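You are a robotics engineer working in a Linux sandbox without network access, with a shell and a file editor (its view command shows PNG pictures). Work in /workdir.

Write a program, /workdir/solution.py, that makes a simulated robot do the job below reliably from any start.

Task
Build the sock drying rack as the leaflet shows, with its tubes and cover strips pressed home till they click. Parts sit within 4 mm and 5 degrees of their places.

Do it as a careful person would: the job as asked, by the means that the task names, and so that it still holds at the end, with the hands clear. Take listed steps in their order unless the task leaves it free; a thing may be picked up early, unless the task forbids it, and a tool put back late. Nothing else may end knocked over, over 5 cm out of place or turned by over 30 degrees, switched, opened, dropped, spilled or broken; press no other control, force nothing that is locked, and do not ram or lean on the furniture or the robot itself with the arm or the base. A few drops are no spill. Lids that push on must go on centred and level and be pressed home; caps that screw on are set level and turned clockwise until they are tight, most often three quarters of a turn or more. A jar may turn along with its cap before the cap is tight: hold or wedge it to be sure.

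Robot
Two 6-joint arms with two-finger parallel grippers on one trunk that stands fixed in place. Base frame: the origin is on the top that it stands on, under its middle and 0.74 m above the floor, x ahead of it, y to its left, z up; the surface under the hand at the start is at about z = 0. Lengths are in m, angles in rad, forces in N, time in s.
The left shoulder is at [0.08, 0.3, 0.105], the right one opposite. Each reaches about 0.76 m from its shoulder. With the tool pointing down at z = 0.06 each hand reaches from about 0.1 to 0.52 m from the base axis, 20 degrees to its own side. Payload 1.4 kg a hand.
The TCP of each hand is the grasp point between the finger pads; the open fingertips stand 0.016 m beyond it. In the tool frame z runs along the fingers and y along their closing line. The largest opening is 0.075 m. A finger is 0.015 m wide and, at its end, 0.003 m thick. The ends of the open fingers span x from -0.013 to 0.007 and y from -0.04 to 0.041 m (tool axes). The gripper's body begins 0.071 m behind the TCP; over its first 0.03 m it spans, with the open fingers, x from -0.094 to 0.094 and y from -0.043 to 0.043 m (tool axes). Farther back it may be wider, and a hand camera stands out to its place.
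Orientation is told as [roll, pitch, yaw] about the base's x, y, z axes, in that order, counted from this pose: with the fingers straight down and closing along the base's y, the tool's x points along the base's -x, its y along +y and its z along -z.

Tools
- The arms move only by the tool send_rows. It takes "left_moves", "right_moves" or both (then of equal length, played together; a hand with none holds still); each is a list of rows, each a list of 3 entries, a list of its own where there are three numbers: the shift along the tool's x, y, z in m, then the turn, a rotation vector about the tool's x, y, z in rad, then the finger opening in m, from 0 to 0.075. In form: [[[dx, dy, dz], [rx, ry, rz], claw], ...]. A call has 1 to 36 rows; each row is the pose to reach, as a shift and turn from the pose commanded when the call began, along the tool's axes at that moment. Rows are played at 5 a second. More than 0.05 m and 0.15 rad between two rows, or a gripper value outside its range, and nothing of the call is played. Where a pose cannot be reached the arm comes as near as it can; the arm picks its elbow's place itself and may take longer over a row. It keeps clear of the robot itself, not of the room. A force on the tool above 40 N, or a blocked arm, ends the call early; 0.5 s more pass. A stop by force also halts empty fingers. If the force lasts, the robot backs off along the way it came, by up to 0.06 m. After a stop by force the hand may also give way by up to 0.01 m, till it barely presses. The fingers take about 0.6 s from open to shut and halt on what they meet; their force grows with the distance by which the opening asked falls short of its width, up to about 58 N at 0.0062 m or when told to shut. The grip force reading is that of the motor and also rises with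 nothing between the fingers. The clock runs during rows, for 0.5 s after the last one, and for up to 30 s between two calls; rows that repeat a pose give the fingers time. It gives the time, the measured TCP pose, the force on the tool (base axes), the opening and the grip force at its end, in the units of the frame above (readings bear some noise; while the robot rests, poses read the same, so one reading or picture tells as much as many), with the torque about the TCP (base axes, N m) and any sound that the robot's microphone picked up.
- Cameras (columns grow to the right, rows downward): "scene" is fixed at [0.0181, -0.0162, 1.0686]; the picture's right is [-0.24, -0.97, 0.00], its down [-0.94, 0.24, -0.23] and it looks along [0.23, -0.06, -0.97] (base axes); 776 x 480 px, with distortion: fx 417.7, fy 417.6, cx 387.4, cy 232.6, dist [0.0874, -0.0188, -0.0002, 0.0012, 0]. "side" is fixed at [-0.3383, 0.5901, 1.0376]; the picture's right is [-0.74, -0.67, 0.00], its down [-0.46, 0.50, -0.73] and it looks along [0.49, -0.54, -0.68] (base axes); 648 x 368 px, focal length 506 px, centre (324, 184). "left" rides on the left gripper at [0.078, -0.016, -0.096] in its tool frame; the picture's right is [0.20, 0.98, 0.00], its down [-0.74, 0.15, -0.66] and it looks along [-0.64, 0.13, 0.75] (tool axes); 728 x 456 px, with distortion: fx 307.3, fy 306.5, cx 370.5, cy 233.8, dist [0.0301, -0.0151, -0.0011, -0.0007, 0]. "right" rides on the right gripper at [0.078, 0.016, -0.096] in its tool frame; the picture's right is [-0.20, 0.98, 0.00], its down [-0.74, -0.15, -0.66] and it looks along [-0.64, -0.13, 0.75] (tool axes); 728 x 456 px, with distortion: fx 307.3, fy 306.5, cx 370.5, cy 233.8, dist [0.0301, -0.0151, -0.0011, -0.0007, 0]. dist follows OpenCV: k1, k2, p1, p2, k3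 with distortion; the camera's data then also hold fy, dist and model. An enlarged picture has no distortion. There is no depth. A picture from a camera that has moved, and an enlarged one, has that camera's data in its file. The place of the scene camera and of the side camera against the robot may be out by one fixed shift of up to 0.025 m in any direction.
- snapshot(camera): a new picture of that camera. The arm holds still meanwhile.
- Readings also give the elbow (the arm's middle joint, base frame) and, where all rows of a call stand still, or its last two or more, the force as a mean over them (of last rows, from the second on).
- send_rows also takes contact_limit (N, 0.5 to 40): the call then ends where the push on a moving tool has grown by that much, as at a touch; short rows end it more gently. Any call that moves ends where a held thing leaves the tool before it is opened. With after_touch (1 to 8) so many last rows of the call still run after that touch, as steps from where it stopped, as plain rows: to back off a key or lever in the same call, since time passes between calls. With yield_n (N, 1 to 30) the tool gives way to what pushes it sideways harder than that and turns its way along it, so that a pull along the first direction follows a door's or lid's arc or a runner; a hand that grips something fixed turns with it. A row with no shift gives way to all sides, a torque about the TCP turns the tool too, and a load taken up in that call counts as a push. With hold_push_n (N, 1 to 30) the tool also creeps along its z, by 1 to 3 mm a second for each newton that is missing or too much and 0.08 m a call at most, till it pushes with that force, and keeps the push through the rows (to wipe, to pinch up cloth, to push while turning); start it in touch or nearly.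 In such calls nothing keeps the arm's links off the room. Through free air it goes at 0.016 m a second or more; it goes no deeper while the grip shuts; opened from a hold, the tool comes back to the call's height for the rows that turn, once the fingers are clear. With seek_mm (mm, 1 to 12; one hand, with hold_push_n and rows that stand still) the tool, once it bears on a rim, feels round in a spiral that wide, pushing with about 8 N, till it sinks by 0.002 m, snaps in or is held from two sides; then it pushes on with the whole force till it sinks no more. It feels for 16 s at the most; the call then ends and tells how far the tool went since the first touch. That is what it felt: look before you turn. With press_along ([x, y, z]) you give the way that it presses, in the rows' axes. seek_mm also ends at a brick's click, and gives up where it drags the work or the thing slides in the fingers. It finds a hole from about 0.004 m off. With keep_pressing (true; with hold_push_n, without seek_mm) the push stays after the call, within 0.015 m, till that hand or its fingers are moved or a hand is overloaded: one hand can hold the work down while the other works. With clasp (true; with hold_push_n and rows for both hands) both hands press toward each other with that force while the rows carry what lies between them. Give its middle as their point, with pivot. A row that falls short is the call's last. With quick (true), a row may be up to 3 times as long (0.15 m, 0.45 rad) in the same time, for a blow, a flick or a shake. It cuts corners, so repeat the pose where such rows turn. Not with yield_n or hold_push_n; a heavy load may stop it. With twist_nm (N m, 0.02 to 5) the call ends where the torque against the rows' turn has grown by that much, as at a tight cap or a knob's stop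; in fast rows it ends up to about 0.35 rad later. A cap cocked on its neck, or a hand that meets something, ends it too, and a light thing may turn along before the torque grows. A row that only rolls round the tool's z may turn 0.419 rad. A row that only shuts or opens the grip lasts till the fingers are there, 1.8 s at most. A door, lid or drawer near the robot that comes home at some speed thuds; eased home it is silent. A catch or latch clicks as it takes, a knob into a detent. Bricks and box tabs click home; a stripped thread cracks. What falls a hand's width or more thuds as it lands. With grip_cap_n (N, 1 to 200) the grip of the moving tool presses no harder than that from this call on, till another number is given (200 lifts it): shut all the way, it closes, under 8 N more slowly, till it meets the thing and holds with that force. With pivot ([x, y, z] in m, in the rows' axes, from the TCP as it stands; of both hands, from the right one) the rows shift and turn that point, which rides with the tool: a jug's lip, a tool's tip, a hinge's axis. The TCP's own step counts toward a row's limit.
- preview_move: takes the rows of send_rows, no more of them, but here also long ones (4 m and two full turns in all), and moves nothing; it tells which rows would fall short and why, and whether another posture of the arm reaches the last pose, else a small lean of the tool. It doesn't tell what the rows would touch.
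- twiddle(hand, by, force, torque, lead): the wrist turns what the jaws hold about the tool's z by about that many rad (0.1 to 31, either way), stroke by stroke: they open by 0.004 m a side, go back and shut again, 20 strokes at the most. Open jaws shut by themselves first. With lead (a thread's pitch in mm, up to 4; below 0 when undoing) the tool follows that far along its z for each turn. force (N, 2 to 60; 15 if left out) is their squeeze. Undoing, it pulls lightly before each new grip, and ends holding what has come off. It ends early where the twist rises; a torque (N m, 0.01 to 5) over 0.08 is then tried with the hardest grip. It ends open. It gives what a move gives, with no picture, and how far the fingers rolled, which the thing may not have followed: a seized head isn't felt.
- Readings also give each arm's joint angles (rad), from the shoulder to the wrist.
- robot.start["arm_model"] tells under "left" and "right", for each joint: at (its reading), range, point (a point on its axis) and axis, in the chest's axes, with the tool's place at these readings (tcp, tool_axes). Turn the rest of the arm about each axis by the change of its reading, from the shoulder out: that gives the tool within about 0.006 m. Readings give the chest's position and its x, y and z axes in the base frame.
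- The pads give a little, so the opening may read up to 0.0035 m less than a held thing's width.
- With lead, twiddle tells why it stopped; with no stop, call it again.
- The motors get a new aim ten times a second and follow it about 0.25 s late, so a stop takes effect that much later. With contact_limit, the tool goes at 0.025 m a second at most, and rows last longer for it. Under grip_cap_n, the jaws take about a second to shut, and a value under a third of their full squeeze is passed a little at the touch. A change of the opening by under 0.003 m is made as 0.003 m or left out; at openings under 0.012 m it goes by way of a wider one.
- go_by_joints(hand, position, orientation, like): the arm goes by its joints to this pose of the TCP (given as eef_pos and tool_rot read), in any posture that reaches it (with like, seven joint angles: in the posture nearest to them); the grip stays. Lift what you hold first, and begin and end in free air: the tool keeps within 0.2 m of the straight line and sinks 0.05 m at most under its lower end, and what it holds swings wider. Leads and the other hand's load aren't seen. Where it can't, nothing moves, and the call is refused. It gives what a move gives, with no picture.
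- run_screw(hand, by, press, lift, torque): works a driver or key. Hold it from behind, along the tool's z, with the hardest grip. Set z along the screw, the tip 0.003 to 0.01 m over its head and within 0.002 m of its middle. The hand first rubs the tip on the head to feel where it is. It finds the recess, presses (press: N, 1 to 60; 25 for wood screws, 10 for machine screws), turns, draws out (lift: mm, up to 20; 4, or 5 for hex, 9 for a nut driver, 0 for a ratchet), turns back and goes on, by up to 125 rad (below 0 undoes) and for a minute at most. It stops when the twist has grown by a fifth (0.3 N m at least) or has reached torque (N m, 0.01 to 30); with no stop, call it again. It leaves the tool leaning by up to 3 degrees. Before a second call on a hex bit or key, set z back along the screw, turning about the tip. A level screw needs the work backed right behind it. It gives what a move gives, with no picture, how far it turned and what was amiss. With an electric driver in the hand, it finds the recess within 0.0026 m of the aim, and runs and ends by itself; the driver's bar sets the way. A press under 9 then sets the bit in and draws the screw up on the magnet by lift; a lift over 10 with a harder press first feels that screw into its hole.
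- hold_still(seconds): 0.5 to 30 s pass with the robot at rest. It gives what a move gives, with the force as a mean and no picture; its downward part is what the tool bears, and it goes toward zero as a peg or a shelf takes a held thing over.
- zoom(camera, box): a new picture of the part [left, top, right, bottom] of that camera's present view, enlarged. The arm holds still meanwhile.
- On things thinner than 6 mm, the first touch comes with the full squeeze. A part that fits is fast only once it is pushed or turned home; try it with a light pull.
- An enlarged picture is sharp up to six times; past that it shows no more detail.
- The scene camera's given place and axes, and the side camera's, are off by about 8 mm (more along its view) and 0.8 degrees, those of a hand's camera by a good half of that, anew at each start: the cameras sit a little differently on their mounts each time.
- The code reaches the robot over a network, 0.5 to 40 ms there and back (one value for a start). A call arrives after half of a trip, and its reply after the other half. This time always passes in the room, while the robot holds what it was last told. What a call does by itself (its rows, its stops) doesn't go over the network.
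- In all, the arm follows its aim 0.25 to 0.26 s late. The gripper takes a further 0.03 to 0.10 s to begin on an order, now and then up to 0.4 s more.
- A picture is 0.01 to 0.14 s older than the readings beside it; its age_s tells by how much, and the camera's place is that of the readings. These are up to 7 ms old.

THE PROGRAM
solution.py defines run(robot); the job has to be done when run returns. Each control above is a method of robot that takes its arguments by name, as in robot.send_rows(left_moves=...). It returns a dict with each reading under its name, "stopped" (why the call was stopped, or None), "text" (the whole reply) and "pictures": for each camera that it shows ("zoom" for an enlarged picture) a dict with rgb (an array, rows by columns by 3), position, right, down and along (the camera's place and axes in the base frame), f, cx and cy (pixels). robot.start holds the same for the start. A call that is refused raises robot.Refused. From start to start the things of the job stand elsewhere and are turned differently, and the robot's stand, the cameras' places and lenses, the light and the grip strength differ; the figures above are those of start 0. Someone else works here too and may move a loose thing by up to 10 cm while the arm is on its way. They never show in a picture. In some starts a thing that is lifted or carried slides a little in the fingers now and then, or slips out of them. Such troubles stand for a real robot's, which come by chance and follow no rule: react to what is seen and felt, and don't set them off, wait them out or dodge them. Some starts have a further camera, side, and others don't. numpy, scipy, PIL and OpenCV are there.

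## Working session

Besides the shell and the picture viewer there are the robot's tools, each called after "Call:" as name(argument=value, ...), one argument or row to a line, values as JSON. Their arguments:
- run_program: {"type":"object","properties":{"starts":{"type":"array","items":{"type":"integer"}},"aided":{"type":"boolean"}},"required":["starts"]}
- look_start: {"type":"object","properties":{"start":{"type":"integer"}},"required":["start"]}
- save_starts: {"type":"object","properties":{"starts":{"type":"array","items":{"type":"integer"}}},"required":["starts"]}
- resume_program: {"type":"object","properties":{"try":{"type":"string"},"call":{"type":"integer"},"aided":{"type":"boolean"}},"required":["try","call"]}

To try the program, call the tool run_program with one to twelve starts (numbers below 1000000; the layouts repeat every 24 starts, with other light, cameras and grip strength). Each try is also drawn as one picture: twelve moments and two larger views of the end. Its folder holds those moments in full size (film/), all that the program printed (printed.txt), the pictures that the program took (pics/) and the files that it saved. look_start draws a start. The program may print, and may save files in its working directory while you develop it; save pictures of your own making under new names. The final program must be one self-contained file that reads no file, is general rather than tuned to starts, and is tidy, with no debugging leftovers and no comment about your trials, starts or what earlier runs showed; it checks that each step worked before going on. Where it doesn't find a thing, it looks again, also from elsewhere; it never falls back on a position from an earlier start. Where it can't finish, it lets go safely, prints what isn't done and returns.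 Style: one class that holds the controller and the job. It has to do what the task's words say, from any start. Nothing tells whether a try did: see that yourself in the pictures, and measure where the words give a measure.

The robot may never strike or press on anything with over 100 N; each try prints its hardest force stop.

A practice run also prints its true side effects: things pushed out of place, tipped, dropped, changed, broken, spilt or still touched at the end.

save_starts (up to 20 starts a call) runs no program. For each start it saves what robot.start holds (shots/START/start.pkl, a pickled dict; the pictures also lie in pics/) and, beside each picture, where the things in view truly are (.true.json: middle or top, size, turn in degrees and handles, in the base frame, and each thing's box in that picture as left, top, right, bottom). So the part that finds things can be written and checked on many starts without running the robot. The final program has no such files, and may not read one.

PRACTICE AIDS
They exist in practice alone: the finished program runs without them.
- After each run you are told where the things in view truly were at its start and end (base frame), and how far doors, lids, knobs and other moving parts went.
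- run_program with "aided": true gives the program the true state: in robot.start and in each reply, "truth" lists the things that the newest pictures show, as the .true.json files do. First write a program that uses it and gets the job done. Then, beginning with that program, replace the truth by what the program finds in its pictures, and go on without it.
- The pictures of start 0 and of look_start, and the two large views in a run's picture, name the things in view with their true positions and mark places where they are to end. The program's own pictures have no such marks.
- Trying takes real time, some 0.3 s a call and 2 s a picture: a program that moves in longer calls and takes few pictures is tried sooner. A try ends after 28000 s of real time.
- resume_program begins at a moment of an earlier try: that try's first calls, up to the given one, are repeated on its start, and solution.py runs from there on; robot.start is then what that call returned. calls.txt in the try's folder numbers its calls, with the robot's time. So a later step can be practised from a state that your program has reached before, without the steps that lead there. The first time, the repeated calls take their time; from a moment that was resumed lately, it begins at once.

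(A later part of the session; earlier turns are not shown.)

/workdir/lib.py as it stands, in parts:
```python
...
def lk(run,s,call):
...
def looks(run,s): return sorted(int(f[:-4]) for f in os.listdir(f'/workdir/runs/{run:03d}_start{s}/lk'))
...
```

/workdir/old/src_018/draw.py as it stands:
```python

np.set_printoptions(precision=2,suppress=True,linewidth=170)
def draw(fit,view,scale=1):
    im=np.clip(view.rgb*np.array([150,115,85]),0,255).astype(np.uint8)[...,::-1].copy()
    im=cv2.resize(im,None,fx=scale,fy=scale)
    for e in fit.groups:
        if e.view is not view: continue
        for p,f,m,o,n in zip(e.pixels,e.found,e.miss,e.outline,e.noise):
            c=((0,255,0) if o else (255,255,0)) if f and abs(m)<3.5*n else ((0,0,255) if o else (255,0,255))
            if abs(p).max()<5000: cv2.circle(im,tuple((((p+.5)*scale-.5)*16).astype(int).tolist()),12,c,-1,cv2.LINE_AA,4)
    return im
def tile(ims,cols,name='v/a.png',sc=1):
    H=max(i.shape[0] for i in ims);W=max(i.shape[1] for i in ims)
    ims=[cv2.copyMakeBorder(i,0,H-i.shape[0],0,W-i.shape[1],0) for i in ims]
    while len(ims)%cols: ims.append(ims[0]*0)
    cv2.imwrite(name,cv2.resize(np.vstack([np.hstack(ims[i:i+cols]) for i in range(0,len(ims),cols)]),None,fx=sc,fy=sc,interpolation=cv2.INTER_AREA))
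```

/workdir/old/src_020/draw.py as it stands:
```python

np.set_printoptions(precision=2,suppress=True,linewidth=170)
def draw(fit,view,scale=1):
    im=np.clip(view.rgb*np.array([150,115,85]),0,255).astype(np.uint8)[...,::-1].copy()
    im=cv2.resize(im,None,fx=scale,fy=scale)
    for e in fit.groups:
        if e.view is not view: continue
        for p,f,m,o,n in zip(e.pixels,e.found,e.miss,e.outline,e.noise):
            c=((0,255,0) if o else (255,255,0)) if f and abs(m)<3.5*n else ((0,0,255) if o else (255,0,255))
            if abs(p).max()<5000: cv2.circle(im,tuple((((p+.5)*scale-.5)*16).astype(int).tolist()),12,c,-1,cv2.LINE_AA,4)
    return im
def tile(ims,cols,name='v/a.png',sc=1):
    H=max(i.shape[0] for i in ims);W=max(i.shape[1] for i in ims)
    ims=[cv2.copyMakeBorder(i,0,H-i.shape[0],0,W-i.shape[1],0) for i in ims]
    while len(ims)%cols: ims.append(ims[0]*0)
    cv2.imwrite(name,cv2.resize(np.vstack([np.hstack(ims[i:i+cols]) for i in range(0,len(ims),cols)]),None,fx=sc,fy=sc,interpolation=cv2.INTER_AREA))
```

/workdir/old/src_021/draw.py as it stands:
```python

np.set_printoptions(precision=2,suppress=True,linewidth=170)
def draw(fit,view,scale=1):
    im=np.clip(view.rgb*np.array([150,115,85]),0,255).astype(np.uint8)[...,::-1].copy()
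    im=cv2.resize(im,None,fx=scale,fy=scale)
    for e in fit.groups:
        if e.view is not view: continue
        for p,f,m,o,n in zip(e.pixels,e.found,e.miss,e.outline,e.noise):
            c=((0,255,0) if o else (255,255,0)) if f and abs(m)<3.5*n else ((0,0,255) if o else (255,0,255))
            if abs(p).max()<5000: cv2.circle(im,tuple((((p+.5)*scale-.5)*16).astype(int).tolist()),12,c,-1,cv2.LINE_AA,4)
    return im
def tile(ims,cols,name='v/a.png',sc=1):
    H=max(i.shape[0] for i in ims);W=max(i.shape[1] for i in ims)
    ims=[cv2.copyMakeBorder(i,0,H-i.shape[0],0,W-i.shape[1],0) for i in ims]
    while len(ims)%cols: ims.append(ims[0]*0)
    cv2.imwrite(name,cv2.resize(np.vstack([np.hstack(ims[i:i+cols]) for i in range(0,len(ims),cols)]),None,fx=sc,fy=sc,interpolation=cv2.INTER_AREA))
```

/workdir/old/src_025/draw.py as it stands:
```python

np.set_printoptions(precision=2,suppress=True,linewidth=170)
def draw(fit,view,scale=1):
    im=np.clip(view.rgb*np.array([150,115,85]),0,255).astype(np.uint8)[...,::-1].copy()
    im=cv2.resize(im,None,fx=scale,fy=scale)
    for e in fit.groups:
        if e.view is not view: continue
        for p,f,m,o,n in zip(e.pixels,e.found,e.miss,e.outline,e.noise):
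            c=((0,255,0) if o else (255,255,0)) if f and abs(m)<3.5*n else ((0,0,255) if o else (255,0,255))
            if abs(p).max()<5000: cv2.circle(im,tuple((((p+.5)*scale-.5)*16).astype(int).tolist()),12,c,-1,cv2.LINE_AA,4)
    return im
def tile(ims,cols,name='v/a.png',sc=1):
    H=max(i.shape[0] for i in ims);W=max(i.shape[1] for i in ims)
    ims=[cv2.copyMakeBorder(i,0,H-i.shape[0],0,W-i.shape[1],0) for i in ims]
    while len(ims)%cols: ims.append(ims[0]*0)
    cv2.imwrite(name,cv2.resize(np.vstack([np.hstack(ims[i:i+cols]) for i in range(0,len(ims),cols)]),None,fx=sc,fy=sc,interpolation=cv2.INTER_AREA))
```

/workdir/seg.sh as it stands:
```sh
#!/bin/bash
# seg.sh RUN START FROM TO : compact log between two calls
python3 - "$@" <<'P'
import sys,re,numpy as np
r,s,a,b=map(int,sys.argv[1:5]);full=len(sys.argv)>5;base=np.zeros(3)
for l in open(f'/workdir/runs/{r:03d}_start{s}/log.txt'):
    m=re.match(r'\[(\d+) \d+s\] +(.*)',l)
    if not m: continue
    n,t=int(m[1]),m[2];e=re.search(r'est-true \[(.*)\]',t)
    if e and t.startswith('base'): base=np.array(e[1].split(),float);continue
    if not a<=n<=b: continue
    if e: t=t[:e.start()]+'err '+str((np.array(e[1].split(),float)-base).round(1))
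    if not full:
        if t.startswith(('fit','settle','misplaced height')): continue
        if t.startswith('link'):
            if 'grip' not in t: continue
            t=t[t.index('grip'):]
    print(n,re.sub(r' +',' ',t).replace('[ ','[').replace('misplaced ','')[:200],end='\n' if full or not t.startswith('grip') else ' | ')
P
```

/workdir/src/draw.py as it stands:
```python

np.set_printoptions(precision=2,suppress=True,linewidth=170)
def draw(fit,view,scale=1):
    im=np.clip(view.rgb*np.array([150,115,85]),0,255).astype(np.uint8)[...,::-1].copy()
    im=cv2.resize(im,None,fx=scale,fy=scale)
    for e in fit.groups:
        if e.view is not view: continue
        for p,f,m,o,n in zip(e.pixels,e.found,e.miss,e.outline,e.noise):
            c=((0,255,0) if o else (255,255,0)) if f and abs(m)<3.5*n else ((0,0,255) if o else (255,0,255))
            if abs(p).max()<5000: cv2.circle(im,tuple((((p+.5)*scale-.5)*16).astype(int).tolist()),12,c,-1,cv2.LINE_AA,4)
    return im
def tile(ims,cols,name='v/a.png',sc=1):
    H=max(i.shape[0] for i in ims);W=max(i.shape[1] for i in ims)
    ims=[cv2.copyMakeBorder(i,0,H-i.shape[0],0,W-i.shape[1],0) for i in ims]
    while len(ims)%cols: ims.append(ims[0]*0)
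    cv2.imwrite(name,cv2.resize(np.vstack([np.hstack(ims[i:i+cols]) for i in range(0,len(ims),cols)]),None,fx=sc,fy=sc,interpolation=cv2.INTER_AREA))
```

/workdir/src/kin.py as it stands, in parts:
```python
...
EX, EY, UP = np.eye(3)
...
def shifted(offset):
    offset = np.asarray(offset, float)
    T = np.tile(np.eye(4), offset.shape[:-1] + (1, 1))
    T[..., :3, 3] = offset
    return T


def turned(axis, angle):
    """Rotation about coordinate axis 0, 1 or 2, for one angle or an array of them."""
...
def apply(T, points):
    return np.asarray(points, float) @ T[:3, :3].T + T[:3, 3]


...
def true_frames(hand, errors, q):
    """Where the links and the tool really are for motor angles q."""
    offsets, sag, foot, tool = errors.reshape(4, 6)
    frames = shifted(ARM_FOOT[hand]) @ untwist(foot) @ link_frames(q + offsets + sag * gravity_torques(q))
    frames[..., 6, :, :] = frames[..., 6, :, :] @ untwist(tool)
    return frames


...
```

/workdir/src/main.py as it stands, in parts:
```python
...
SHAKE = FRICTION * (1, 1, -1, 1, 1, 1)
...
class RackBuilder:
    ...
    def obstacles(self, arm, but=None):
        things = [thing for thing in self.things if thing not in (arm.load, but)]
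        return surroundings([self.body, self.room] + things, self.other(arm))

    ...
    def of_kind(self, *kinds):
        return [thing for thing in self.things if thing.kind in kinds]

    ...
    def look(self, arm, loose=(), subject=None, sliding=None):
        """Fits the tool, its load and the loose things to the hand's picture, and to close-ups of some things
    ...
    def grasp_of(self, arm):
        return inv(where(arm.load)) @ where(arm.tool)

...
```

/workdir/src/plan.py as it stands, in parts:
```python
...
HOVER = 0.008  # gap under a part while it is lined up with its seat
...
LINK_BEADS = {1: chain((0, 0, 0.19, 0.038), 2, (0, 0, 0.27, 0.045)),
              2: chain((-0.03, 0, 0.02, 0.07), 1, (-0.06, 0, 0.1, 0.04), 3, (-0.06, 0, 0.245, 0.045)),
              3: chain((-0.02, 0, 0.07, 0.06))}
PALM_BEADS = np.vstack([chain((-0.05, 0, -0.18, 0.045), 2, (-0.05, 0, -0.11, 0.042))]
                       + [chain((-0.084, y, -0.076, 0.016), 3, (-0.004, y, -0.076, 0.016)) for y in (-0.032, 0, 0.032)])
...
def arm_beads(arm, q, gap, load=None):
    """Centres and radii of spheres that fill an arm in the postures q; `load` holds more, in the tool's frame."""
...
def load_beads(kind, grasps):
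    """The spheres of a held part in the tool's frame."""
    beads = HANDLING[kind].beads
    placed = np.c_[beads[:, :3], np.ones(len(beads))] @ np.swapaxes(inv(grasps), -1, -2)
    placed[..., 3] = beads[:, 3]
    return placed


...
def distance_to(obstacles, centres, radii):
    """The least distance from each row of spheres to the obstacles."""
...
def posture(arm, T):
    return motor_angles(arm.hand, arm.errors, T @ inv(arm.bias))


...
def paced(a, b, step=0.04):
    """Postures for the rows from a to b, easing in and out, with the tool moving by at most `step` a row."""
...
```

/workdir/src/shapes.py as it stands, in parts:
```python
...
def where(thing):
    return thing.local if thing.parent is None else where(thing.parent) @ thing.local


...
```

```bash
cd /workdir; cat lib.py | cut -c1-220; grep -n "^\[15[4-7] " runs/025_start311/log.txt | cut -c1-250; grep -n "^\[61[2-8] " runs/025_start301/log.txt | cut -c1-250; sed -n 615,620p runs/025_start301/calls.txt | cut -c1-200
```

```text
import os;os.environ['OPENBLAS_NUM_THREADS']='1'
import pickle,sys,time,json,os
PARTS=[f for f in ('kin','shapes','vision','plan','main') if os.path.exists(f'/workdir/src/{f}.py')]
for _f in PARTS: exec(compile(open(f'/workdir/src/{_f}.py').read(),f'/workdir/src/{_f}.py','exec'))
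exec(open('/workdir/src/draw.py').read())
def load(s): return pickle.load(open(f'/workdir/shots/{s}/start.pkl','rb'))
def state(run,s,call=None):
    d=f'/workdir/runs/{run:03d}_start{s}/st';calls=sorted(int(f[:-4]) for f in os.listdir(d))
    c=max(k for k in calls if call is None or k<=call);b=RackBuilder.__new__(RackBuilder);vars(b).update(pickle.load(open(f'{d}/{c}.pkl','rb')));b.call=c;return b
SERIALS=itertools.count(5000)
def lk(run,s,call):
    d=f'/workdir/runs/{run:03d}_start{s}';b=RackBuilder.__new__(RackBuilder);vars(b).update(pickle.load(open(f'{d}/lk/{call}.pkl','rb')))
    pic=dict(zip(sorted(int(f[:-4]) for f in os.listdir(d+'/rp')),sorted((f for f in os.listdir(d+'/pics') if f.endswith('png') and not f.startswith('000')),key=lambda f:int(f.split('_')[0]))))
    class R:
        n=call;Refused=KeyError;truth=[]
        def shot(r,name):
            r.n+=1;_,k,p,t=pickle.load(open(f'{d}/rp/{r.n}.pkl','rb'));r.truth=r.truth+(t or [])
            return dict(text='',pictures={name:dict(p,rgb=cv2.imread(f'{d}/pics/{pic[r.n]}')[...,::-1])})
        def snapshot(r,camera): return r.shot(camera)
        def zoom(r,camera,box): return r.shot('zoom')
    for t in b.kit: t.shape=SHAPES[t.kind]
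    b.robot=R();return b
def looks(run,s): return sorted(int(f[:-4]) for f in os.listdir(f'/workdir/runs/{run:03d}_start{s}/lk'))
def pics(run,s):
    d=f'/workdir/runs/{run:03d}_start{s}';out={}
    for n,f in zip(sorted(int(f[:-4]) for f in os.listdir(d+'/rp')),sorted((f for f in os.listdir(d+'/pics') if f.endswith('png') and not f.startswith('000')),key=lambda f:int(f.split('_')[0]))):
        k,a,p,t=pickle.load(open(f'{d}/rp/{n}.pkl','rb'));out[n]=SimpleNamespace(call=k,camera=a['camera'],p=p,truth=t,file=f'{d}/pics/{f}')
    return out
def pic(x): return dict(x.p,rgb=cv2.imread(x.file)[...,::-1])
def around(run,s,call):
    P=pics(run,s);S=[n for n,x in P.items() if x.call=='snapshot' and x.camera=='scene'];return P[max(n for n in S if n<call)],P[min(n for n in S if n>call)]
201:[156 355s]   fit 40 right: base 0.93/14 rail 1.00/21 rod 0.86/535 tube 1.00/73 | scene: base 0.94/132 holder 0.86/21 rail 0.94/106 rod 1.00/53 strip 0.99/76 tube 0.88/161 | left: base 0.98/185 holder 0.96/48 rail 0.91/201 strip 0.96/303 tube 0.97
202:[156 355s]       link [ 0.5 -0.8 -0.7  2.4  2.   1.9] link [ 1.  -1.5 -1.2 13.9 -4.  -1.3] base [0.1 0.1 0.  0.2 0.1 0.2] grip [-0.3 -0.3 -1.   0.6 27.  -7.9]
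203:[156 355s]     base true [319.  19.  17.] tilt 0 est-true [ -3.6 -11.1   0. ]
204:[156 355s]     tube true [271. 141. 157.] tilt 2 est-true [ -2.8 -10.7  -0.1]
205:[157 357s] STOPPED stopped in row 4 (right hand): the force on the tool passed its limit at 40 N (the readings are from after the stop); the commanded pose is now the measured one
206:[157 357s] TEXT send_rows ['stopped in row 4 (right hand): the force on the tool passed its limit at 40 N (the readings are from after the stop); the commanded pose is now the measured one']
786:[613 1206s]   fit 128 right: strip 1.00/147 | scene: holder 0.47/44 strip 0.99/104
787:[613 1206s]       link [-0.7  2.4 -2.2 -3.9  2.6 -1.1] strip [ 0.3  0.1 -0.  -0.   0.   0.1]
788:[613 1206s]     strip true [626. -63.   5.] tilt 0 est-true [  4.  -24.3  -0. ]
789:[613 1206s] misplaced pick strip [ 0.1 -0.3 -0.   0.1 -0.3 -0. ]
790:[617 1211s] glide [-0.   0.6  1.4  4.7  0.7  2.5] F [-4.7, -0.5, 0.0] gap 0.0418
791:[618 1212s] !! LOSE strip [630.  -87.3   5. ]
792:[618 1212s] !! TROUBLE RuntimeError: the fingers missed the strip IN ['assemble', 'advance', 'pick']
615 1209.1 s send_rows
616 1210.0 s send_rows
617 1211.0 s send_rows
618 1212.1 s send_rows
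619 1213.1 s send_rows
620 1215.0 s send_rows
```

```bash
cd /workdir; python3 show.py 1 0.75 25:311:40,25:301:128 2>&1 | tail -3; cat show.py | cut -c1-200
```

```text
    r,s,n=a.split(':')
    ^^^^^
ValueError: too many values to unpack (expected 3)
# show.py COLS SCALE run_start:fit ...
import sys,cv2,glob,numpy as np
exec(open('/workdir/src/draw.py').read())
ims=[]
for a in sys.argv[3:]:
    r,s,n=a.split(':')
    for k in n.split(','): ims.append(cv2.imread(f'/workdir/runs/{int(r):03d}_start{s}/fits/{int(k):03d}.jpg'))
tile(ims,int(sys.argv[1]),sc=float(sys.argv[2]))
```

```bash
cd /workdir; python3 show.py 1 0.9 25:311:40 25:301:128 2>&1 | tail -3
```

```text
(no output)
```

View /workdir/v/a.png

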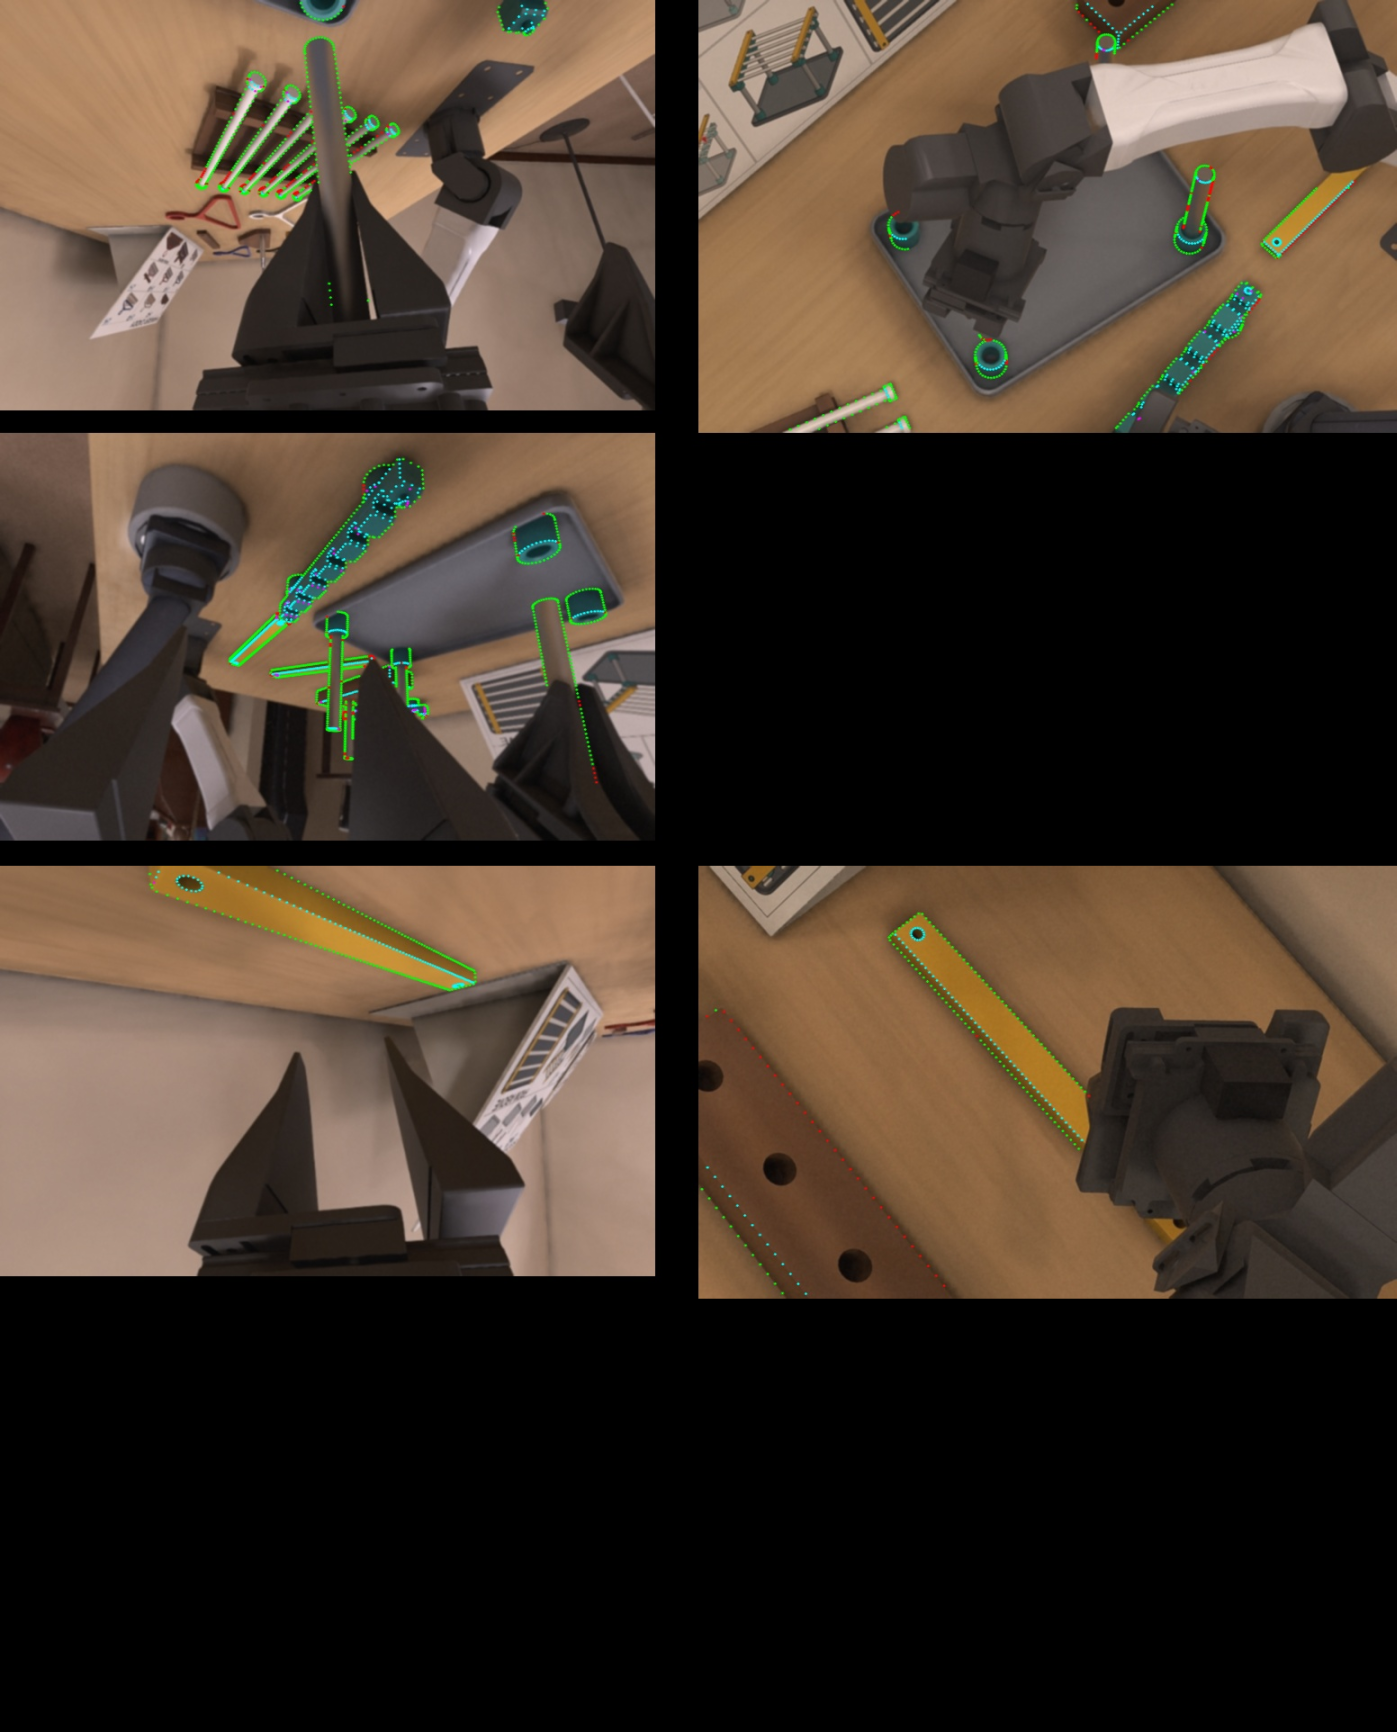

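```bash
cd /workdir; cat > t31.py <<'E'
from lib import *
np.set_printoptions(precision=3,suppress=True,linewidth=170)
L=looks(25,311);c=max(k for k in L if k<157);b=lk(25,311,c);arm,loose,subject,sliding=b.extra
b.look(arm,loose,subject,sliding)
part=arm.load;seat=b.seat
turn=turned(2,np.radians(36))
hover=shifted((0.028+HOVER)*UP)@where(seat)@turn
q=posture(arm,hover@b.grasp_of(arm))
print('q now',arm.q,'cmd',arm.command,'\ngoal',q)
swings=[q+SHAKE*s*(-1)**i for i,s in enumerate(np.linspace(1.6,.7,8))]
P=np.array(paced(arm.command,q)+list(np.repeat(swings,2,axis=0)))
print(len(paced(arm.command,q)))
ob=b.obstacles(arm)
for p in P[:7]:
    C,R=arm_beads(arm,p[None],arm.gap,load_beads('tube',b.grasp_of(arm)))
    d=[distance_to(ob,C[:,i:i+1],R[i:i+1])[0] for i in range(len(R))]
    k=np.argsort(d)[:3];print(p,true_frames(arm.hand,arm.errors,p)[6][:3,3],[(int(i),round(float(d[i]),3)) for i in k])
F=true_frames(arm.hand,arm.errors,q)
for i in range(7): print(i,F[i][:3,3])
for t in b.of_kind('tube'): print(apply(where(t),(0,0,.16)))
print([len(x) for x in LINK_BEADS.values()],len(PALM_BEADS))
E
python3 t31.py; grep -n "^\[15[7-9] \|^\[16[01] " runs/025_start311/log.txt | cut -c1-420
```

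```text
q now [ 1.05   0.642  0.83   1.23  -0.464 -0.801] cmd [ 1.051  0.664  0.824  1.235 -0.489 -0.81 ] 
goal [ 1.047  0.591  1.063  1.044 -0.51  -0.809]
2
[ 1.049  0.627  0.944  1.139 -0.499 -0.809] [0.263 0.135 0.143] [(68, 0.022), (69, 0.038), (70, 0.054)]
[ 1.047  0.591  1.063  1.044 -0.51  -0.809] [0.262 0.134 0.129] [(68, 0.009), (69, 0.025), (70, 0.041)]
[ 1.059  0.62   1.031  1.076 -0.478 -0.785] [0.26  0.134 0.122] [(68, 0.002), (69, 0.018), (70, 0.034)]
[ 1.059  0.62   1.031  1.076 -0.478 -0.785] [0.26  0.134 0.122] [(68, 0.002), (69, 0.018), (70, 0.034)]
[ 1.035  0.564  1.093  1.015 -0.539 -0.831] [0.264 0.134 0.135] [(68, 0.015), (69, 0.031), (70, 0.047)]
[ 1.035  0.564  1.093  1.015 -0.539 -0.831] [0.264 0.134 0.135] [(68, 0.015), (69, 0.031), (70, 0.047)]
[ 1.057  0.615  1.037  1.071 -0.483 -0.789] [0.26  0.134 0.123] [(68, 0.003), (69, 0.019), (70, 0.035)]
0 [ 0.063 -0.308  0.103]
1 [ 0.073 -0.291  0.103]
2 [ 0.145 -0.16   0.321]
3 [0.27  0.056 0.357]
4 [0.285 0.08  0.289]
5 [0.285 0.08  0.289]
6 [0.262 0.134 0.129]
[0.266 0.132 0.237]
[ 0.433 -0.332  0.165]
[ 0.218 -0.086  0.166]
[ 0.367 -0.117  0.166]
[3, 5, 1] 15
205:[157 357s] STOPPED stopped in row 4 (right hand): the force on the tool passed its limit at 40 N (the readings are from after the stop); the commanded pose is now the measured one
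206:[157 357s] TEXT send_rows ['stopped in row 4 (right hand): the force on the tool passed its limit at 40 N (the readings are from after the stop); the commanded pose is now the measured one']
207:[158 358s] !! TROUBLE RuntimeError: stopped in row 4 (right hand): the force on the tool passed its limit at 40 N (the readings are from after the stop); the commanded pose is now the measured one IN ['assemble', 'advance', 'place', 'line_up', 'settle', 'shake', 'play']
208:[161 362s] glide [ 0.2 -0.7  3.9  9.6 -5.8 -1. ] F [-5.6, -5.9, -5.1] gap 0.0146
```

```bash
cd /workdir; cat src/kin.py | sed -n 1,180p; sed -n 95,284p src/shapes.py
```

```text
"""Builds the sock drying rack: four tubes, two rails, six rods and two cover strips, in that order.

All poses are found by fitting edge models of the parts to the pictures. The same fits
calibrate the cameras and the arms, whose readings alone are too coarse for the push fits.
"""

import contextlib
import itertools
import re
from types import SimpleNamespace

import cv2
import numpy as np
from scipy.optimize import least_squares, linear_sum_assignment
from scipy.spatial import ConvexHull
from scipy.spatial.transform import Rotation

# ---------------------------------------------------------------- poses

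EX, EY, UP = np.eye(3)
TOOL_DOWN = np.diag([-1.0, 1.0, -1.0, 1.0])


def unit(v):
    v = np.asarray(v, float)
    return v / np.maximum(np.linalg.norm(v, axis=-1, keepdims=True), 1e-12)


def shifted(offset):
    offset = np.asarray(offset, float)
    T = np.tile(np.eye(4), offset.shape[:-1] + (1, 1))
    T[..., :3, 3] = offset
    return T


def turned(axis, angle):
    """Rotation about coordinate axis 0, 1 or 2, for one angle or an array of them."""
    i, j = (axis + 1) % 3, (axis + 2) % 3
    T = np.tile(np.eye(4), np.shape(angle) + (1, 1))
    T[..., i, i] = T[..., j, j] = np.cos(angle)
    T[..., j, i] = np.sin(angle)
    T[..., i, j] = -T[..., j, i]
    return T


def inv(T):
    return np.linalg.inv(T)


def apply(T, points):
    return np.asarray(points, float) @ T[:3, :3].T + T[:3, 3]


def twist(T):
    """Shift and rotation vector of a pose, or of an array of poses."""
    return np.concatenate([T[..., :3, 3], Rotation.from_matrix(T[..., :3, :3]).as_rotvec()], -1)


def untwist(v):
    T = shifted(v[..., :3])
    T[..., :3, :3] = Rotation.from_rotvec(v[..., 3:]).as_matrix()
    return T


def heading_of(T):
    return np.arctan2(T[1, 0], T[0, 0])


def levelled(T):
    """The pose with the same place and heading, standing flat on the table."""
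    return shifted(T[:3, 3] * (1, 1, 0)) @ turned(2, heading_of(T))


def spread(shift, turn):
    """Standard deviations of a pose, from millimetres and degrees along its own axes."""
    return np.r_[np.broadcast_to(shift, 3) * 1e-3, np.radians(np.broadcast_to(turn, 3))]


def read_pose(reply, hand):
    turn = Rotation.from_euler("xyz", reply[hand + "_tool_rot"]).as_rotvec()
    return untwist(np.r_[reply[hand + "_eef_pos"], turn]) @ TOOL_DOWN


def camera_pose(picture):
    T = shifted(picture["position"])
    T[:3, :3] = np.array([picture["right"], picture["down"], picture["along"]]).T
    return untwist(twist(T))


# ---------------------------------------------------------------- arm model

ARM_FOOT = {"left": (0.06, 0.3, 0.105), "right": (0.06, -0.3, 0.105)}
JOINT_AXES = (2, 1, 1, 1, 0, 2)  # yaw, shoulder, elbow, wrist pitch, wrist side, roll
JOINT_PLACES = ((0, 0, 0), (0.02, 0, 0), (0, 0, 0.264), (-0.06, 0, 0.245), (0, 0, 0.0741), (0, 0, 0))
TCP_OFFSET = np.array([0.044, 0.0, 0.1661])
Q_LOW = np.array([-2.58, -1.0, 0.4, -1.532, -1.35, -2.055])
Q_HIGH = np.array([2.58, 2.05, 3.0, 1.532, 1.35, 2.055])
FRICTION = np.array([0.008, 0.018, 0.02, 0.02, 0.02, 0.015])  # rad by which a joint stops short
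STIFFNESS = np.array([80.0, 80.0, 80.0, 10.0, 10.0, 10.0])  # N m per rad
MASSES = ((1, 1.47, (0, 0, 0.13)), (2, 0.98, (-0.054, 0, 0.12)), (4, 0.85, (0, 0, -0.01)), (5, 0.6, (0, 0, 0.07)))


def link_frames(q):
    """The frames of the six links and of the tool, relative to the arm's foot."""
    q = np.asarray(q, float)
    frames, T = [], np.eye(4)
    for i, (axis, place) in enumerate(zip(JOINT_AXES, JOINT_PLACES)):
        joint = turned(axis, q[..., i])
        joint[..., :3, 3] = place
        T = T @ joint
        frames.append(T)
    return np.stack(frames + [T @ shifted(TCP_OFFSET)], -3)


def joint_angles(T):
    """The posture for tool poses given relative to the arm's foot; NaN where out of reach."""
    wrist = T[..., :3, 3] - T[..., :3, :3] @ TCP_OFFSET
    yaw = np.arctan2(wrist[..., 1], wrist[..., 0])
    L = turned(2, -yaw) @ T
    pitch = np.arctan2(L[..., 0, 2], L[..., 2, 2]) % (2 * np.pi)
    out = np.hypot(wrist[..., 0], wrist[..., 1]) - 0.02 - 0.0741 * np.sin(pitch)
    high = wrist[..., 2] - 0.0741 * np.cos(pitch)
    upper, fore = 0.264, np.hypot(0.245, 0.06)
    cosine = (out ** 2 + high ** 2 - upper ** 2 - fore ** 2) / (2 * upper * fore)
    bend = np.where(np.abs(cosine) <= 1, np.arccos(np.clip(cosine, -1, 1)), np.nan)
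    shoulder = np.arctan2(out, high) - np.arctan2(fore * np.sin(bend), upper + fore * cosine)
    elbow = bend + np.arctan2(0.06, 0.245)
    return np.stack([yaw, shoulder, elbow, pitch - shoulder - elbow,
                     -np.arcsin(np.clip(L[..., 1, 2], -1, 1)), np.arctan2(L[..., 1, 0], L[..., 1, 1])], -1)


def joint_torques(frames, point, force):
    """What a force at a point asks of each joint."""
    axes = np.stack([frames[..., i, :3, axis] for i, axis in enumerate(JOINT_AXES)], -2)
    return np.sum(axes * np.cross(point[..., None, :] - frames[..., :6, :3, 3], force), -1)


def gravity_torques(q):
    frames = link_frames(q)
    return sum(joint_torques(frames, frames[..., link, :3, :] @ np.r_[centre, 1], -9.81 * mass * UP)
               * (np.arange(6) <= link) for link, mass, centre in MASSES)


def headroom(q):
    """How far postures are from the nearest joint limit; negative beyond it."""
    return np.nan_to_num(np.minimum(q - Q_LOW, Q_HIGH - q).min(-1), nan=-1.0)


# An arm's errors: joint offsets, sag per N m of gravity, pose of its foot, pose of its tool.
ERROR_MEAN = np.r_[np.zeros(6), 0, 0.001, 0.001, 0.006, 0.006, 0, np.zeros(12)]
ERROR_SPREAD = np.r_[0.012, 0.015, 0.02, 0.03, 0.035, 0.05, 1e-4, 0.001, 0.0015, 0.005, 0.006, 1e-4,
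                     spread((20, 20, 3), (0.5, 0.8, 1.2)), spread(1.2, 0.3)]


def true_frames(hand, errors, q):
    """Where the links and the tool really are for motor angles q."""
    offsets, sag, foot, tool = errors.reshape(4, 6)
    frames = shifted(ARM_FOOT[hand]) @ untwist(foot) @ link_frames(q + offsets + sag * gravity_torques(q))
    frames[..., 6, :, :] = frames[..., 6, :, :] @ untwist(tool)
    return frames


def motor_angles(hand, errors, T):
    """The motor angles that really bring the tool to T."""
    offsets, sag, foot, tool = errors.reshape(4, 6)
    q = joint_angles(inv(shifted(ARM_FOOT[hand]) @ untwist(foot)) @ T @ inv(untwist(tool))) - offsets
    return q - sag * gravity_torques(q)


def fit_arm_errors(hand, sightings):
    """The errors that best explain where the tool was seen in various postures."""
    q, seen, covariance = (np.array(column) for column in zip(*sightings))
    whiten = inv(np.linalg.cholesky(covariance + np.diag(spread(0.5, 0.12) ** 2)))

    def misfit(x):
        model = true_frames(hand, ERROR_MEAN + x * ERROR_SPREAD, q)[:, 6]
        off = np.einsum("nij,nj->ni", whiten, twist(inv(seen) @ model))
        return np.r_[(off / (1 + np.sum(off ** 2, 1, keepdims=True) / 20) ** 0.3).ravel(), x]

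    return ERROR_MEAN + least_squares(misfit, np.zeros(24), ftol=1e-4, max_nfev=30).x * ERROR_SPREAD


def tube_shape():
    pieces = cylinder((0, 0, 0.0012), (0, 0, TUBE_LENGTH - 0.0012), TUBE_R, STEEL, 0.003, count=32)
    return make_shape(pieces + bulk((0, 0, 0.006), (0, 0, TUBE_LENGTH - 0.006), TUBE_R))


def rail_shape():
    pieces = hull(corners_of((-HALF_BAR, -HALF_WIDTH, RAIL_UNDER), (HALF_BAR, HALF_WIDTH, RAIL_NOTCH)), TEAL)
    pieces += bulk((-HALF_BAR, -HALF_WIDTH, RAIL_UNDER), (HALF_BAR, HALF_WIDTH, RAIL_TOP))
    outline, bevel, half_notch = [], 0.0018, 0.0056
    for a, b in zip(np.r_[-HALF_BAR, NOTCHES + half_notch], np.r_[NOTCHES - half_notch, HALF_BAR]):
        tooth = [(a, RAIL_NOTCH), (a, RAIL_TOP - bevel), (a + bevel, RAIL_TOP),
                 (b - bevel, RAIL_TOP), (b, RAIL_TOP - bevel), (b, RAIL_NOTCH)]
        pieces += hull([(x, y, z) for x, z in tooth for y in (-HALF_WIDTH, HALF_WIDTH)], TEAL)
        outline += tooth
    outline[0], outline[-1] = (-HALF_BAR, RAIL_UNDER), (HALF_BAR, RAIL_UNDER)
    for (x0, z0), (x1, z1) in zip(outline, outline[1:] + outline[:1]):
        pieces += line((x0, -HALF_WIDTH, z0), (x0, HALF_WIDTH, z0), TEAL, 0.007)
        if np.hypot(x1 - x0, z1 - z0) > 2 * bevel:
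            pieces += sum((line((x0, y, z0), (x1, y, z1), TEAL) for y in (-HALF_WIDTH, HALF_WIDTH)), [])
    for s in (-1, 1):
        pieces += cylinder((s * SOCKET_Y, 0, 0), (s * SOCKET_Y, 0, RAIL_UNDER), 0.0135, TEAL, count=24)
        pieces += bulk((s * SOCKET_Y - 0.012, -0.012, 0), (s * SOCKET_Y + 0.012, 0.012, RAIL_UNDER))
        pieces += cylinder((s * PEG_X, 0, RAIL_TOP), (s * PEG_X, 0, PEG_TOP), 0.0028, TEAL, rims=(1,), count=10)
        pieces += bulk((s * PEG_X, 0, RAIL_TOP), (s * PEG_X, 0, PEG_TOP - 0.002), 0.003)
    return make_shape(pieces)


def rod_shape():
    neck = HALF_ROD - 0.0064
    pieces = cylinder((-neck, 0, 0), (neck, 0, 0), ROD_R, WHITE, 0.008, rims=())
    for s in (-1, 1):
        pieces += cylinder((s * neck, 0, 0), (s * HALF_ROD, 0, 0), 0.0072, WHITE, 0.003)
    return make_shape(pieces + bulk((-neck, 0, 0), (neck, 0, 0), ROD_R))


def strip_shape():
    ends = (-HALF_BAR, -HALF_WIDTH, 0), (HALF_BAR, HALF_WIDTH, STRIP_TOP)
    pieces = box(*ends, YELLOW, 0.003) + bulk(*ends)
    for s in (-1, 1):
        pieces += circle((s * PEG_X, 0, STRIP_TOP), UP, 0.0035, YELLOW)
    return make_shape(pieces)


def holder_shape():
    ends = (-0.115, -0.03, 0), (0.115, 0.03, 0.032)
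    return make_shape(box(*ends, WOOD, 0.006) + bulk(*ends))


def rest_shape():
    pieces = bulk((-0.08, -0.1075, 0), (0.08, 0.1075, 0.008))
    return make_shape(sum((bulk((s * 0.055, -0.1075, 0), (s * 0.075, 0.1075, 0.025)) for s in (-1, 1)), pieces))


def leaflet_shape():
    """The leaflet leans back from its lower edge, which lies along x; its back is toward +y."""
    return make_shape(sum((bulk((-0.22, 0.5 * z, 0), (0.22, 0.2, z + 0.045)) for z in np.arange(0, 0.26, 0.045)), []))


def body_shape():
    """The arms' feet and the camera's pole."""
    pieces = bulk((-0.012, 0, 0), (-0.012, 0, 1.5), 0.035) + bulk((-0.012, 0, 0), (-0.012, 0, 0.02), 0.055)
    pieces += hull(corners_of((-0.03, -0.02, 0), (0.01, 0.02, 0.8)))
    for x, y, z in ARM_FOOT.values():
        pieces += bulk((x, y, 0), (x + 0.005, y, z), 0.05) + bulk((x - 0.038, y - 0.1, 0), (x + 0.038, y + 0.1, 0.02))
    return make_shape(pieces)


def guard_shape():
    """What the robot's own check keeps the hands away from."""
    pieces = bulk((-0.014, 0, 0), (-0.014, 0, 1.5), 0.006) + bulk((-0.033, 0, 0), (-0.033, 0, 0.032), 0.06)
    for _, y, _ in ARM_FOOT.values():
        pieces += bulk((0.036, y, 0.104), (0.036, y, 0.144), 0.044) + bulk((0.053, y, 0), (0.053, y, 0.075), 0.032)
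        pieces += bulk((-0.006, y - 0.082, 0), (0.07, y + 0.082, 0.046), 0.015)
    return make_shape(pieces)


def room_shape():
    """The table and the wall behind it."""
    return make_shape(bulk((-2, -2, -1), (2, 2, -0.002)) + bulk((0.76, -2, 0), (1, 2, 2)))


def finger_shape(side):
    """A finger, in the tool's frame when the hand is shut."""
    outline = np.array([(-43.3, 0.9, -31.7), (-15.5, -0.9, -0.9), (-3.4, -0.9, 12.7), (6.5, -0.8, 13),
                        (7.5, 1.6, 12.9), (7.7, 6.3, -14.1), (8, 20.9, -50)])
    waist = [(8, 0.3, -14), (-27.3, -0.1, -14), (-26, 5, -14), outline[5]]
    root = [(9, 3, -60), (8, 21, -60), (-66, 2.5, -57), (-66, 20, -57), outline[0], outline[6]]
    heel = [(x, y, z) for y in (4, 22) for x, z in ((-48, -36), (-96, -52), (-96, -60), (-48, -60))]
    scale = np.array([1, side, 1]) * 1e-3
    pieces = sum((hull(np.array(part) * scale, DARK) for part in ([*outline[1:5], *waist], waist + root, heel)), [])
    return make_shape(sum((line(a * scale, b * scale, DARK, 0.0025) for a, b in zip(outline, outline[1:])), pieces))


def link_shapes(eye):
    """What hides the view on each link of an arm, and on its tool with the camera at `eye`."""
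    extents = {0: [((-0.04, -0.04, -0.105), (0.05, 0.04, 0.04))],
               1: [((-0.035, -0.04, 0), (0.035, 0.04, 0.3))],
               2: [((-0.095, -0.05, -0.04), (0.035, 0.05, 0.08)), ((-0.09, -0.036, 0.08), (-0.03, 0.036, 0.28))],
               3: [((-0.08, -0.036, -0.03), (0.035, 0.036, 0.11))],
               6: [((-0.096, -0.048, -0.088), (0.008, 0.048, -0.06)), ((-0.092, -0.032, -0.2), (-0.012, 0.032, -0.088)),
                   ((-0.02, eye[1] - 0.008, -0.125), (0.07, eye[1] + 0.008, -0.108)),
                   (eye + (-0.01, -0.016, -0.03), eye + (0.028, 0.016, 0.008))]}
    return {link: make_shape(sum((hull(corners_of(*ends)) for ends in boxes), [])) for link, boxes in extents.items()}


SHAPES = {"base": base_shape(), "tube": tube_shape(), "rail": rail_shape(), "rod": rod_shape(),
          "strip": strip_shape(), "holder": holder_shape(), "rest": rest_shape(), "leaflet": leaflet_shape(),
          "body": body_shape(), "guard": guard_shape(), "room": room_shape()}
SERIALS = itertools.count()


def make_thing(kind, local, parent=None, play=None, shape=None):
    """Something rigid, placed in its parent's frame; `play` tells how far that may be wrong."""
    return SimpleNamespace(serial=next(SERIALS), kind=kind, local=local, parent=parent, play=play,
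                           shape=shape or SHAPES.get(kind), seat=None, origin=None, astray=False, clicks=0, failures=0)


def where(thing):
    return thing.local if thing.parent is None else where(thing.parent) @ thing.local


def put(thing, world_pose, parent, play):
    thing.local = world_pose.copy() if parent is None else inv(where(parent)) @ world_pose
    thing.parent, thing.play = parent, play


def lineage(thing):
    return [thing] + (lineage(thing.parent) if thing.parent else [])


def bounds(thing, margin=0.0):
    rows = thing.shape.bulk
    reach = rows[:, 3:6] + rows[:, 6:] + margin
    return (rows[:, :3] - reach).min(0), (rows[:, :3] + reach).max(0)


def extent(things, margin=0.0):
    """World points that enclose the things."""
    return np.vstack([apply(where(thing), corners_of(*bounds(thing, margin))) for thing in things])


def covers(thing, point):
    """Whether a point lies within a thing's outline, seen along the thing's z."""
    return np.all(np.abs(apply(inv(where(thing)), point))[:2] < bounds(thing, 0.004)[1][:2])


def make_kit():
    """All the things of the job, not yet placed."""
    base, rest, holder = (make_thing(kind, np.eye(4)) for kind in ("base", "rest", "holder"))
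    return ([base] + [make_thing(kind, np.eye(4)) for kind in ("rail", "rail", "strip", "strip")] + [rest, holder]
            + [make_thing("rod", shifted((0, y, 0.023)), rest) for y in NOTCHES]
            + [make_thing("tube", shifted((x, 0, 0.005)), holder) for x in HOLDER_SLOTS])


def make_seats(base):
    """The places of all parts on the base, in the leaflet's order."""
    across = turned(2, np.pi / 2)
    poses = {"tube": [shifted((x, y, TRAY_FLOOR)) for x, y in SOCKETS],
             "rail": [shifted((x, 0, RAIL_LEVEL)) @ across for x in (-SOCKET_X, SOCKET_X)],
             "rod": [shifted((0, y, RAIL_LEVEL + RAIL_NOTCH + ROD_R)) for y in NOTCHES],
             "strip": [shifted((x, 0, RAIL_LEVEL + RAIL_TOP)) @ across for x in (-SOCKET_X, SOCKET_X)]}
    return {kind: [make_thing("seat", pose, base) for pose in poses[kind]] for kind in poses}


def make_arm(hand, start):
    """What is known of an arm: its posture, its calibration and the things that ride on it."""
    eye = inv(read_pose(start, hand)) @ camera_pose(start["pictures"][hand])
    links = {i: make_thing("link", np.eye(4), shape=shape) for i, shape in link_shapes(eye[:3, 3]).items()}
    tool = links[6]
    arm = SimpleNamespace(hand=hand, links=links, tool=tool, camera=make_thing(hand, eye, tool, spread(3, 0.4)),
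                          fingers=[make_thing("finger", np.eye(4), tool, shape=finger_shape(side)) for side in (-1, 1)],
                          grip=make_thing("grip", np.eye(4), tool, spread((2, 0.4, 2), (0.8, 2, 0.8))),
                          errors=ERROR_MEAN, bias=np.eye(4), sightings=[], load=None, held_at=None, lifted=None,
                          failures=0, opening=0.075, in_step=True, watching=False)
    read_arm(arm, start)
    arm.command = arm.q
    return arm


def read_arm(arm, reply):
    arm.q = joint_angles(inv(shifted(ARM_FOOT[arm.hand])) @ read_pose(reply, arm.hand))
    arm.gap, arm.readings = reply[arm.hand + "_finger_gap"], list(reply[arm.hand + "_joint angles"])
    frames = true_frames(arm.hand, arm.errors, arm.q)
    for i, link in arm.links.items():
        link.local = frames[i]
    arm.tool.local = frames[6] @ arm.bias
    for side, finger in zip((-1, 1), arm.fingers):
        finger.local = shifted(side * arm.gap / 2 * EY)
```

```bash
cd /workdir; ./seg.sh 24 109 228 330 | grep -v "base \[\|^[0-9]* rail \[\|ALIGN rail\|try rail 0\(\.[0-6][0-9]*\)\? " | cut -c1-190 | head -50
```

```text
229 glide [-0.3 0.2 -11.2 23.8 14.4 0.3] F [-0.5, -0.3, -3.9] gap 0.0194
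229 ==== PLACE rail [112. 0. 150.] [431.3 245.2 150. ]
229 turn [0. 0. 180.] q [-11. 30. 134. 128. 78. 123.] guard [190.3]
230 !! DROP rail [435.1 203.3 292.5]
232 !! TROUBLE RuntimeError: the rail has slipped out of the fingers IN ['assemble', 'advance', 'place', 'travel', '_dropping', 'play']
233 !! LOSE rail [434.4 202.5 290. ]
247 try rail 0.95 [481.7 327.8 12.8]
262 locate rail True rail true [471. 333. 12.] tilt 99 err [-0.3 -0.1 0.8]
262 ==== PICK left rail [481.7 327.8 12.8] grasp [34. -7. 28.] -90.0
262 turn [0. 0. 180.] q [38. 38. 188. 71. 26. -169.] guard [228.2]
266 rail true [471. 333. 12.] tilt 99 err [-0.1 0. 0. ]
266 pick rail [0.1 0.1 0.2 0. 0. 0.4]
270 glide [-3.1 -4.3 12.2 -45.8 -8.6 -5.9] F [-10.9, 4.3, 30.4] gap 0.0425
271 STOPPED stopped in row 2 (left hand): the force on the tool passed its limit at 40 N (the readings are from after the stop); the commanded pose is now the measured one
271 TEXT send_rows ['stopped in row 2 (left hand): the force on the tool passed its limit at 40 N (the readings are from after the stop); the commanded pose is now the measured one']
272 !! TROUBLE RuntimeError: stopped in row 2 (left hand): the force on the tool passed its limit at 40 N (the readings are from after the stop); the commanded pose is now the measured one I
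274 glide [0.2 -0.4 -2.7 -1. 7.9 1.2] F [0.3, -0.1, -2.2] gap 0.0396
278 !! LOSE rail [481.8 332.1 12.5]
280 try base 0.94 [331.5 237.6 17. ]
280 locate base True base true [321. 243. 17.] tilt 0 err [-0.5 -0.3 0. ]
289 try rail 0.97 [490.9 318.2 13.2]
304 locate rail True rail true [480. 323. 12.] tilt 99 err [-0.1 0.3 1.2]
304 ==== PICK left rail [490.9 318.2 13.2] grasp [34. -7. 28.] -90.0
304 turn [0. 0. 180.] q [37. 52. 167. 83. 31. -139.] guard [236.2]
308 rail true [480. 323. 12.] tilt 99 err [-0.3 0.3 -0.3]
308 pick rail [-0.2 0.1 -2.7 -0.3 0.1 -0.3]
312 glide [-7.6 -2.6 13.6 -45.5 10.7 5.4] F [-11.4, 5.9, 29.5] gap 0.0432
313 !! LOSE rail [490.7 318.2 11.7]
313 !! TROUBLE RuntimeError: the fingers missed the rail IN ['assemble', 'advance', 'pick']
315 glide [0.6 0.2 -1.6 -3.9 6.1 -0.4] F [-0.4, 2.2, -2.5] gap 0.0151
322 try rail 0.95 [491.1 318.2 13.2]
328 try rail 0.96 [490.9 318.2 13.5]
```

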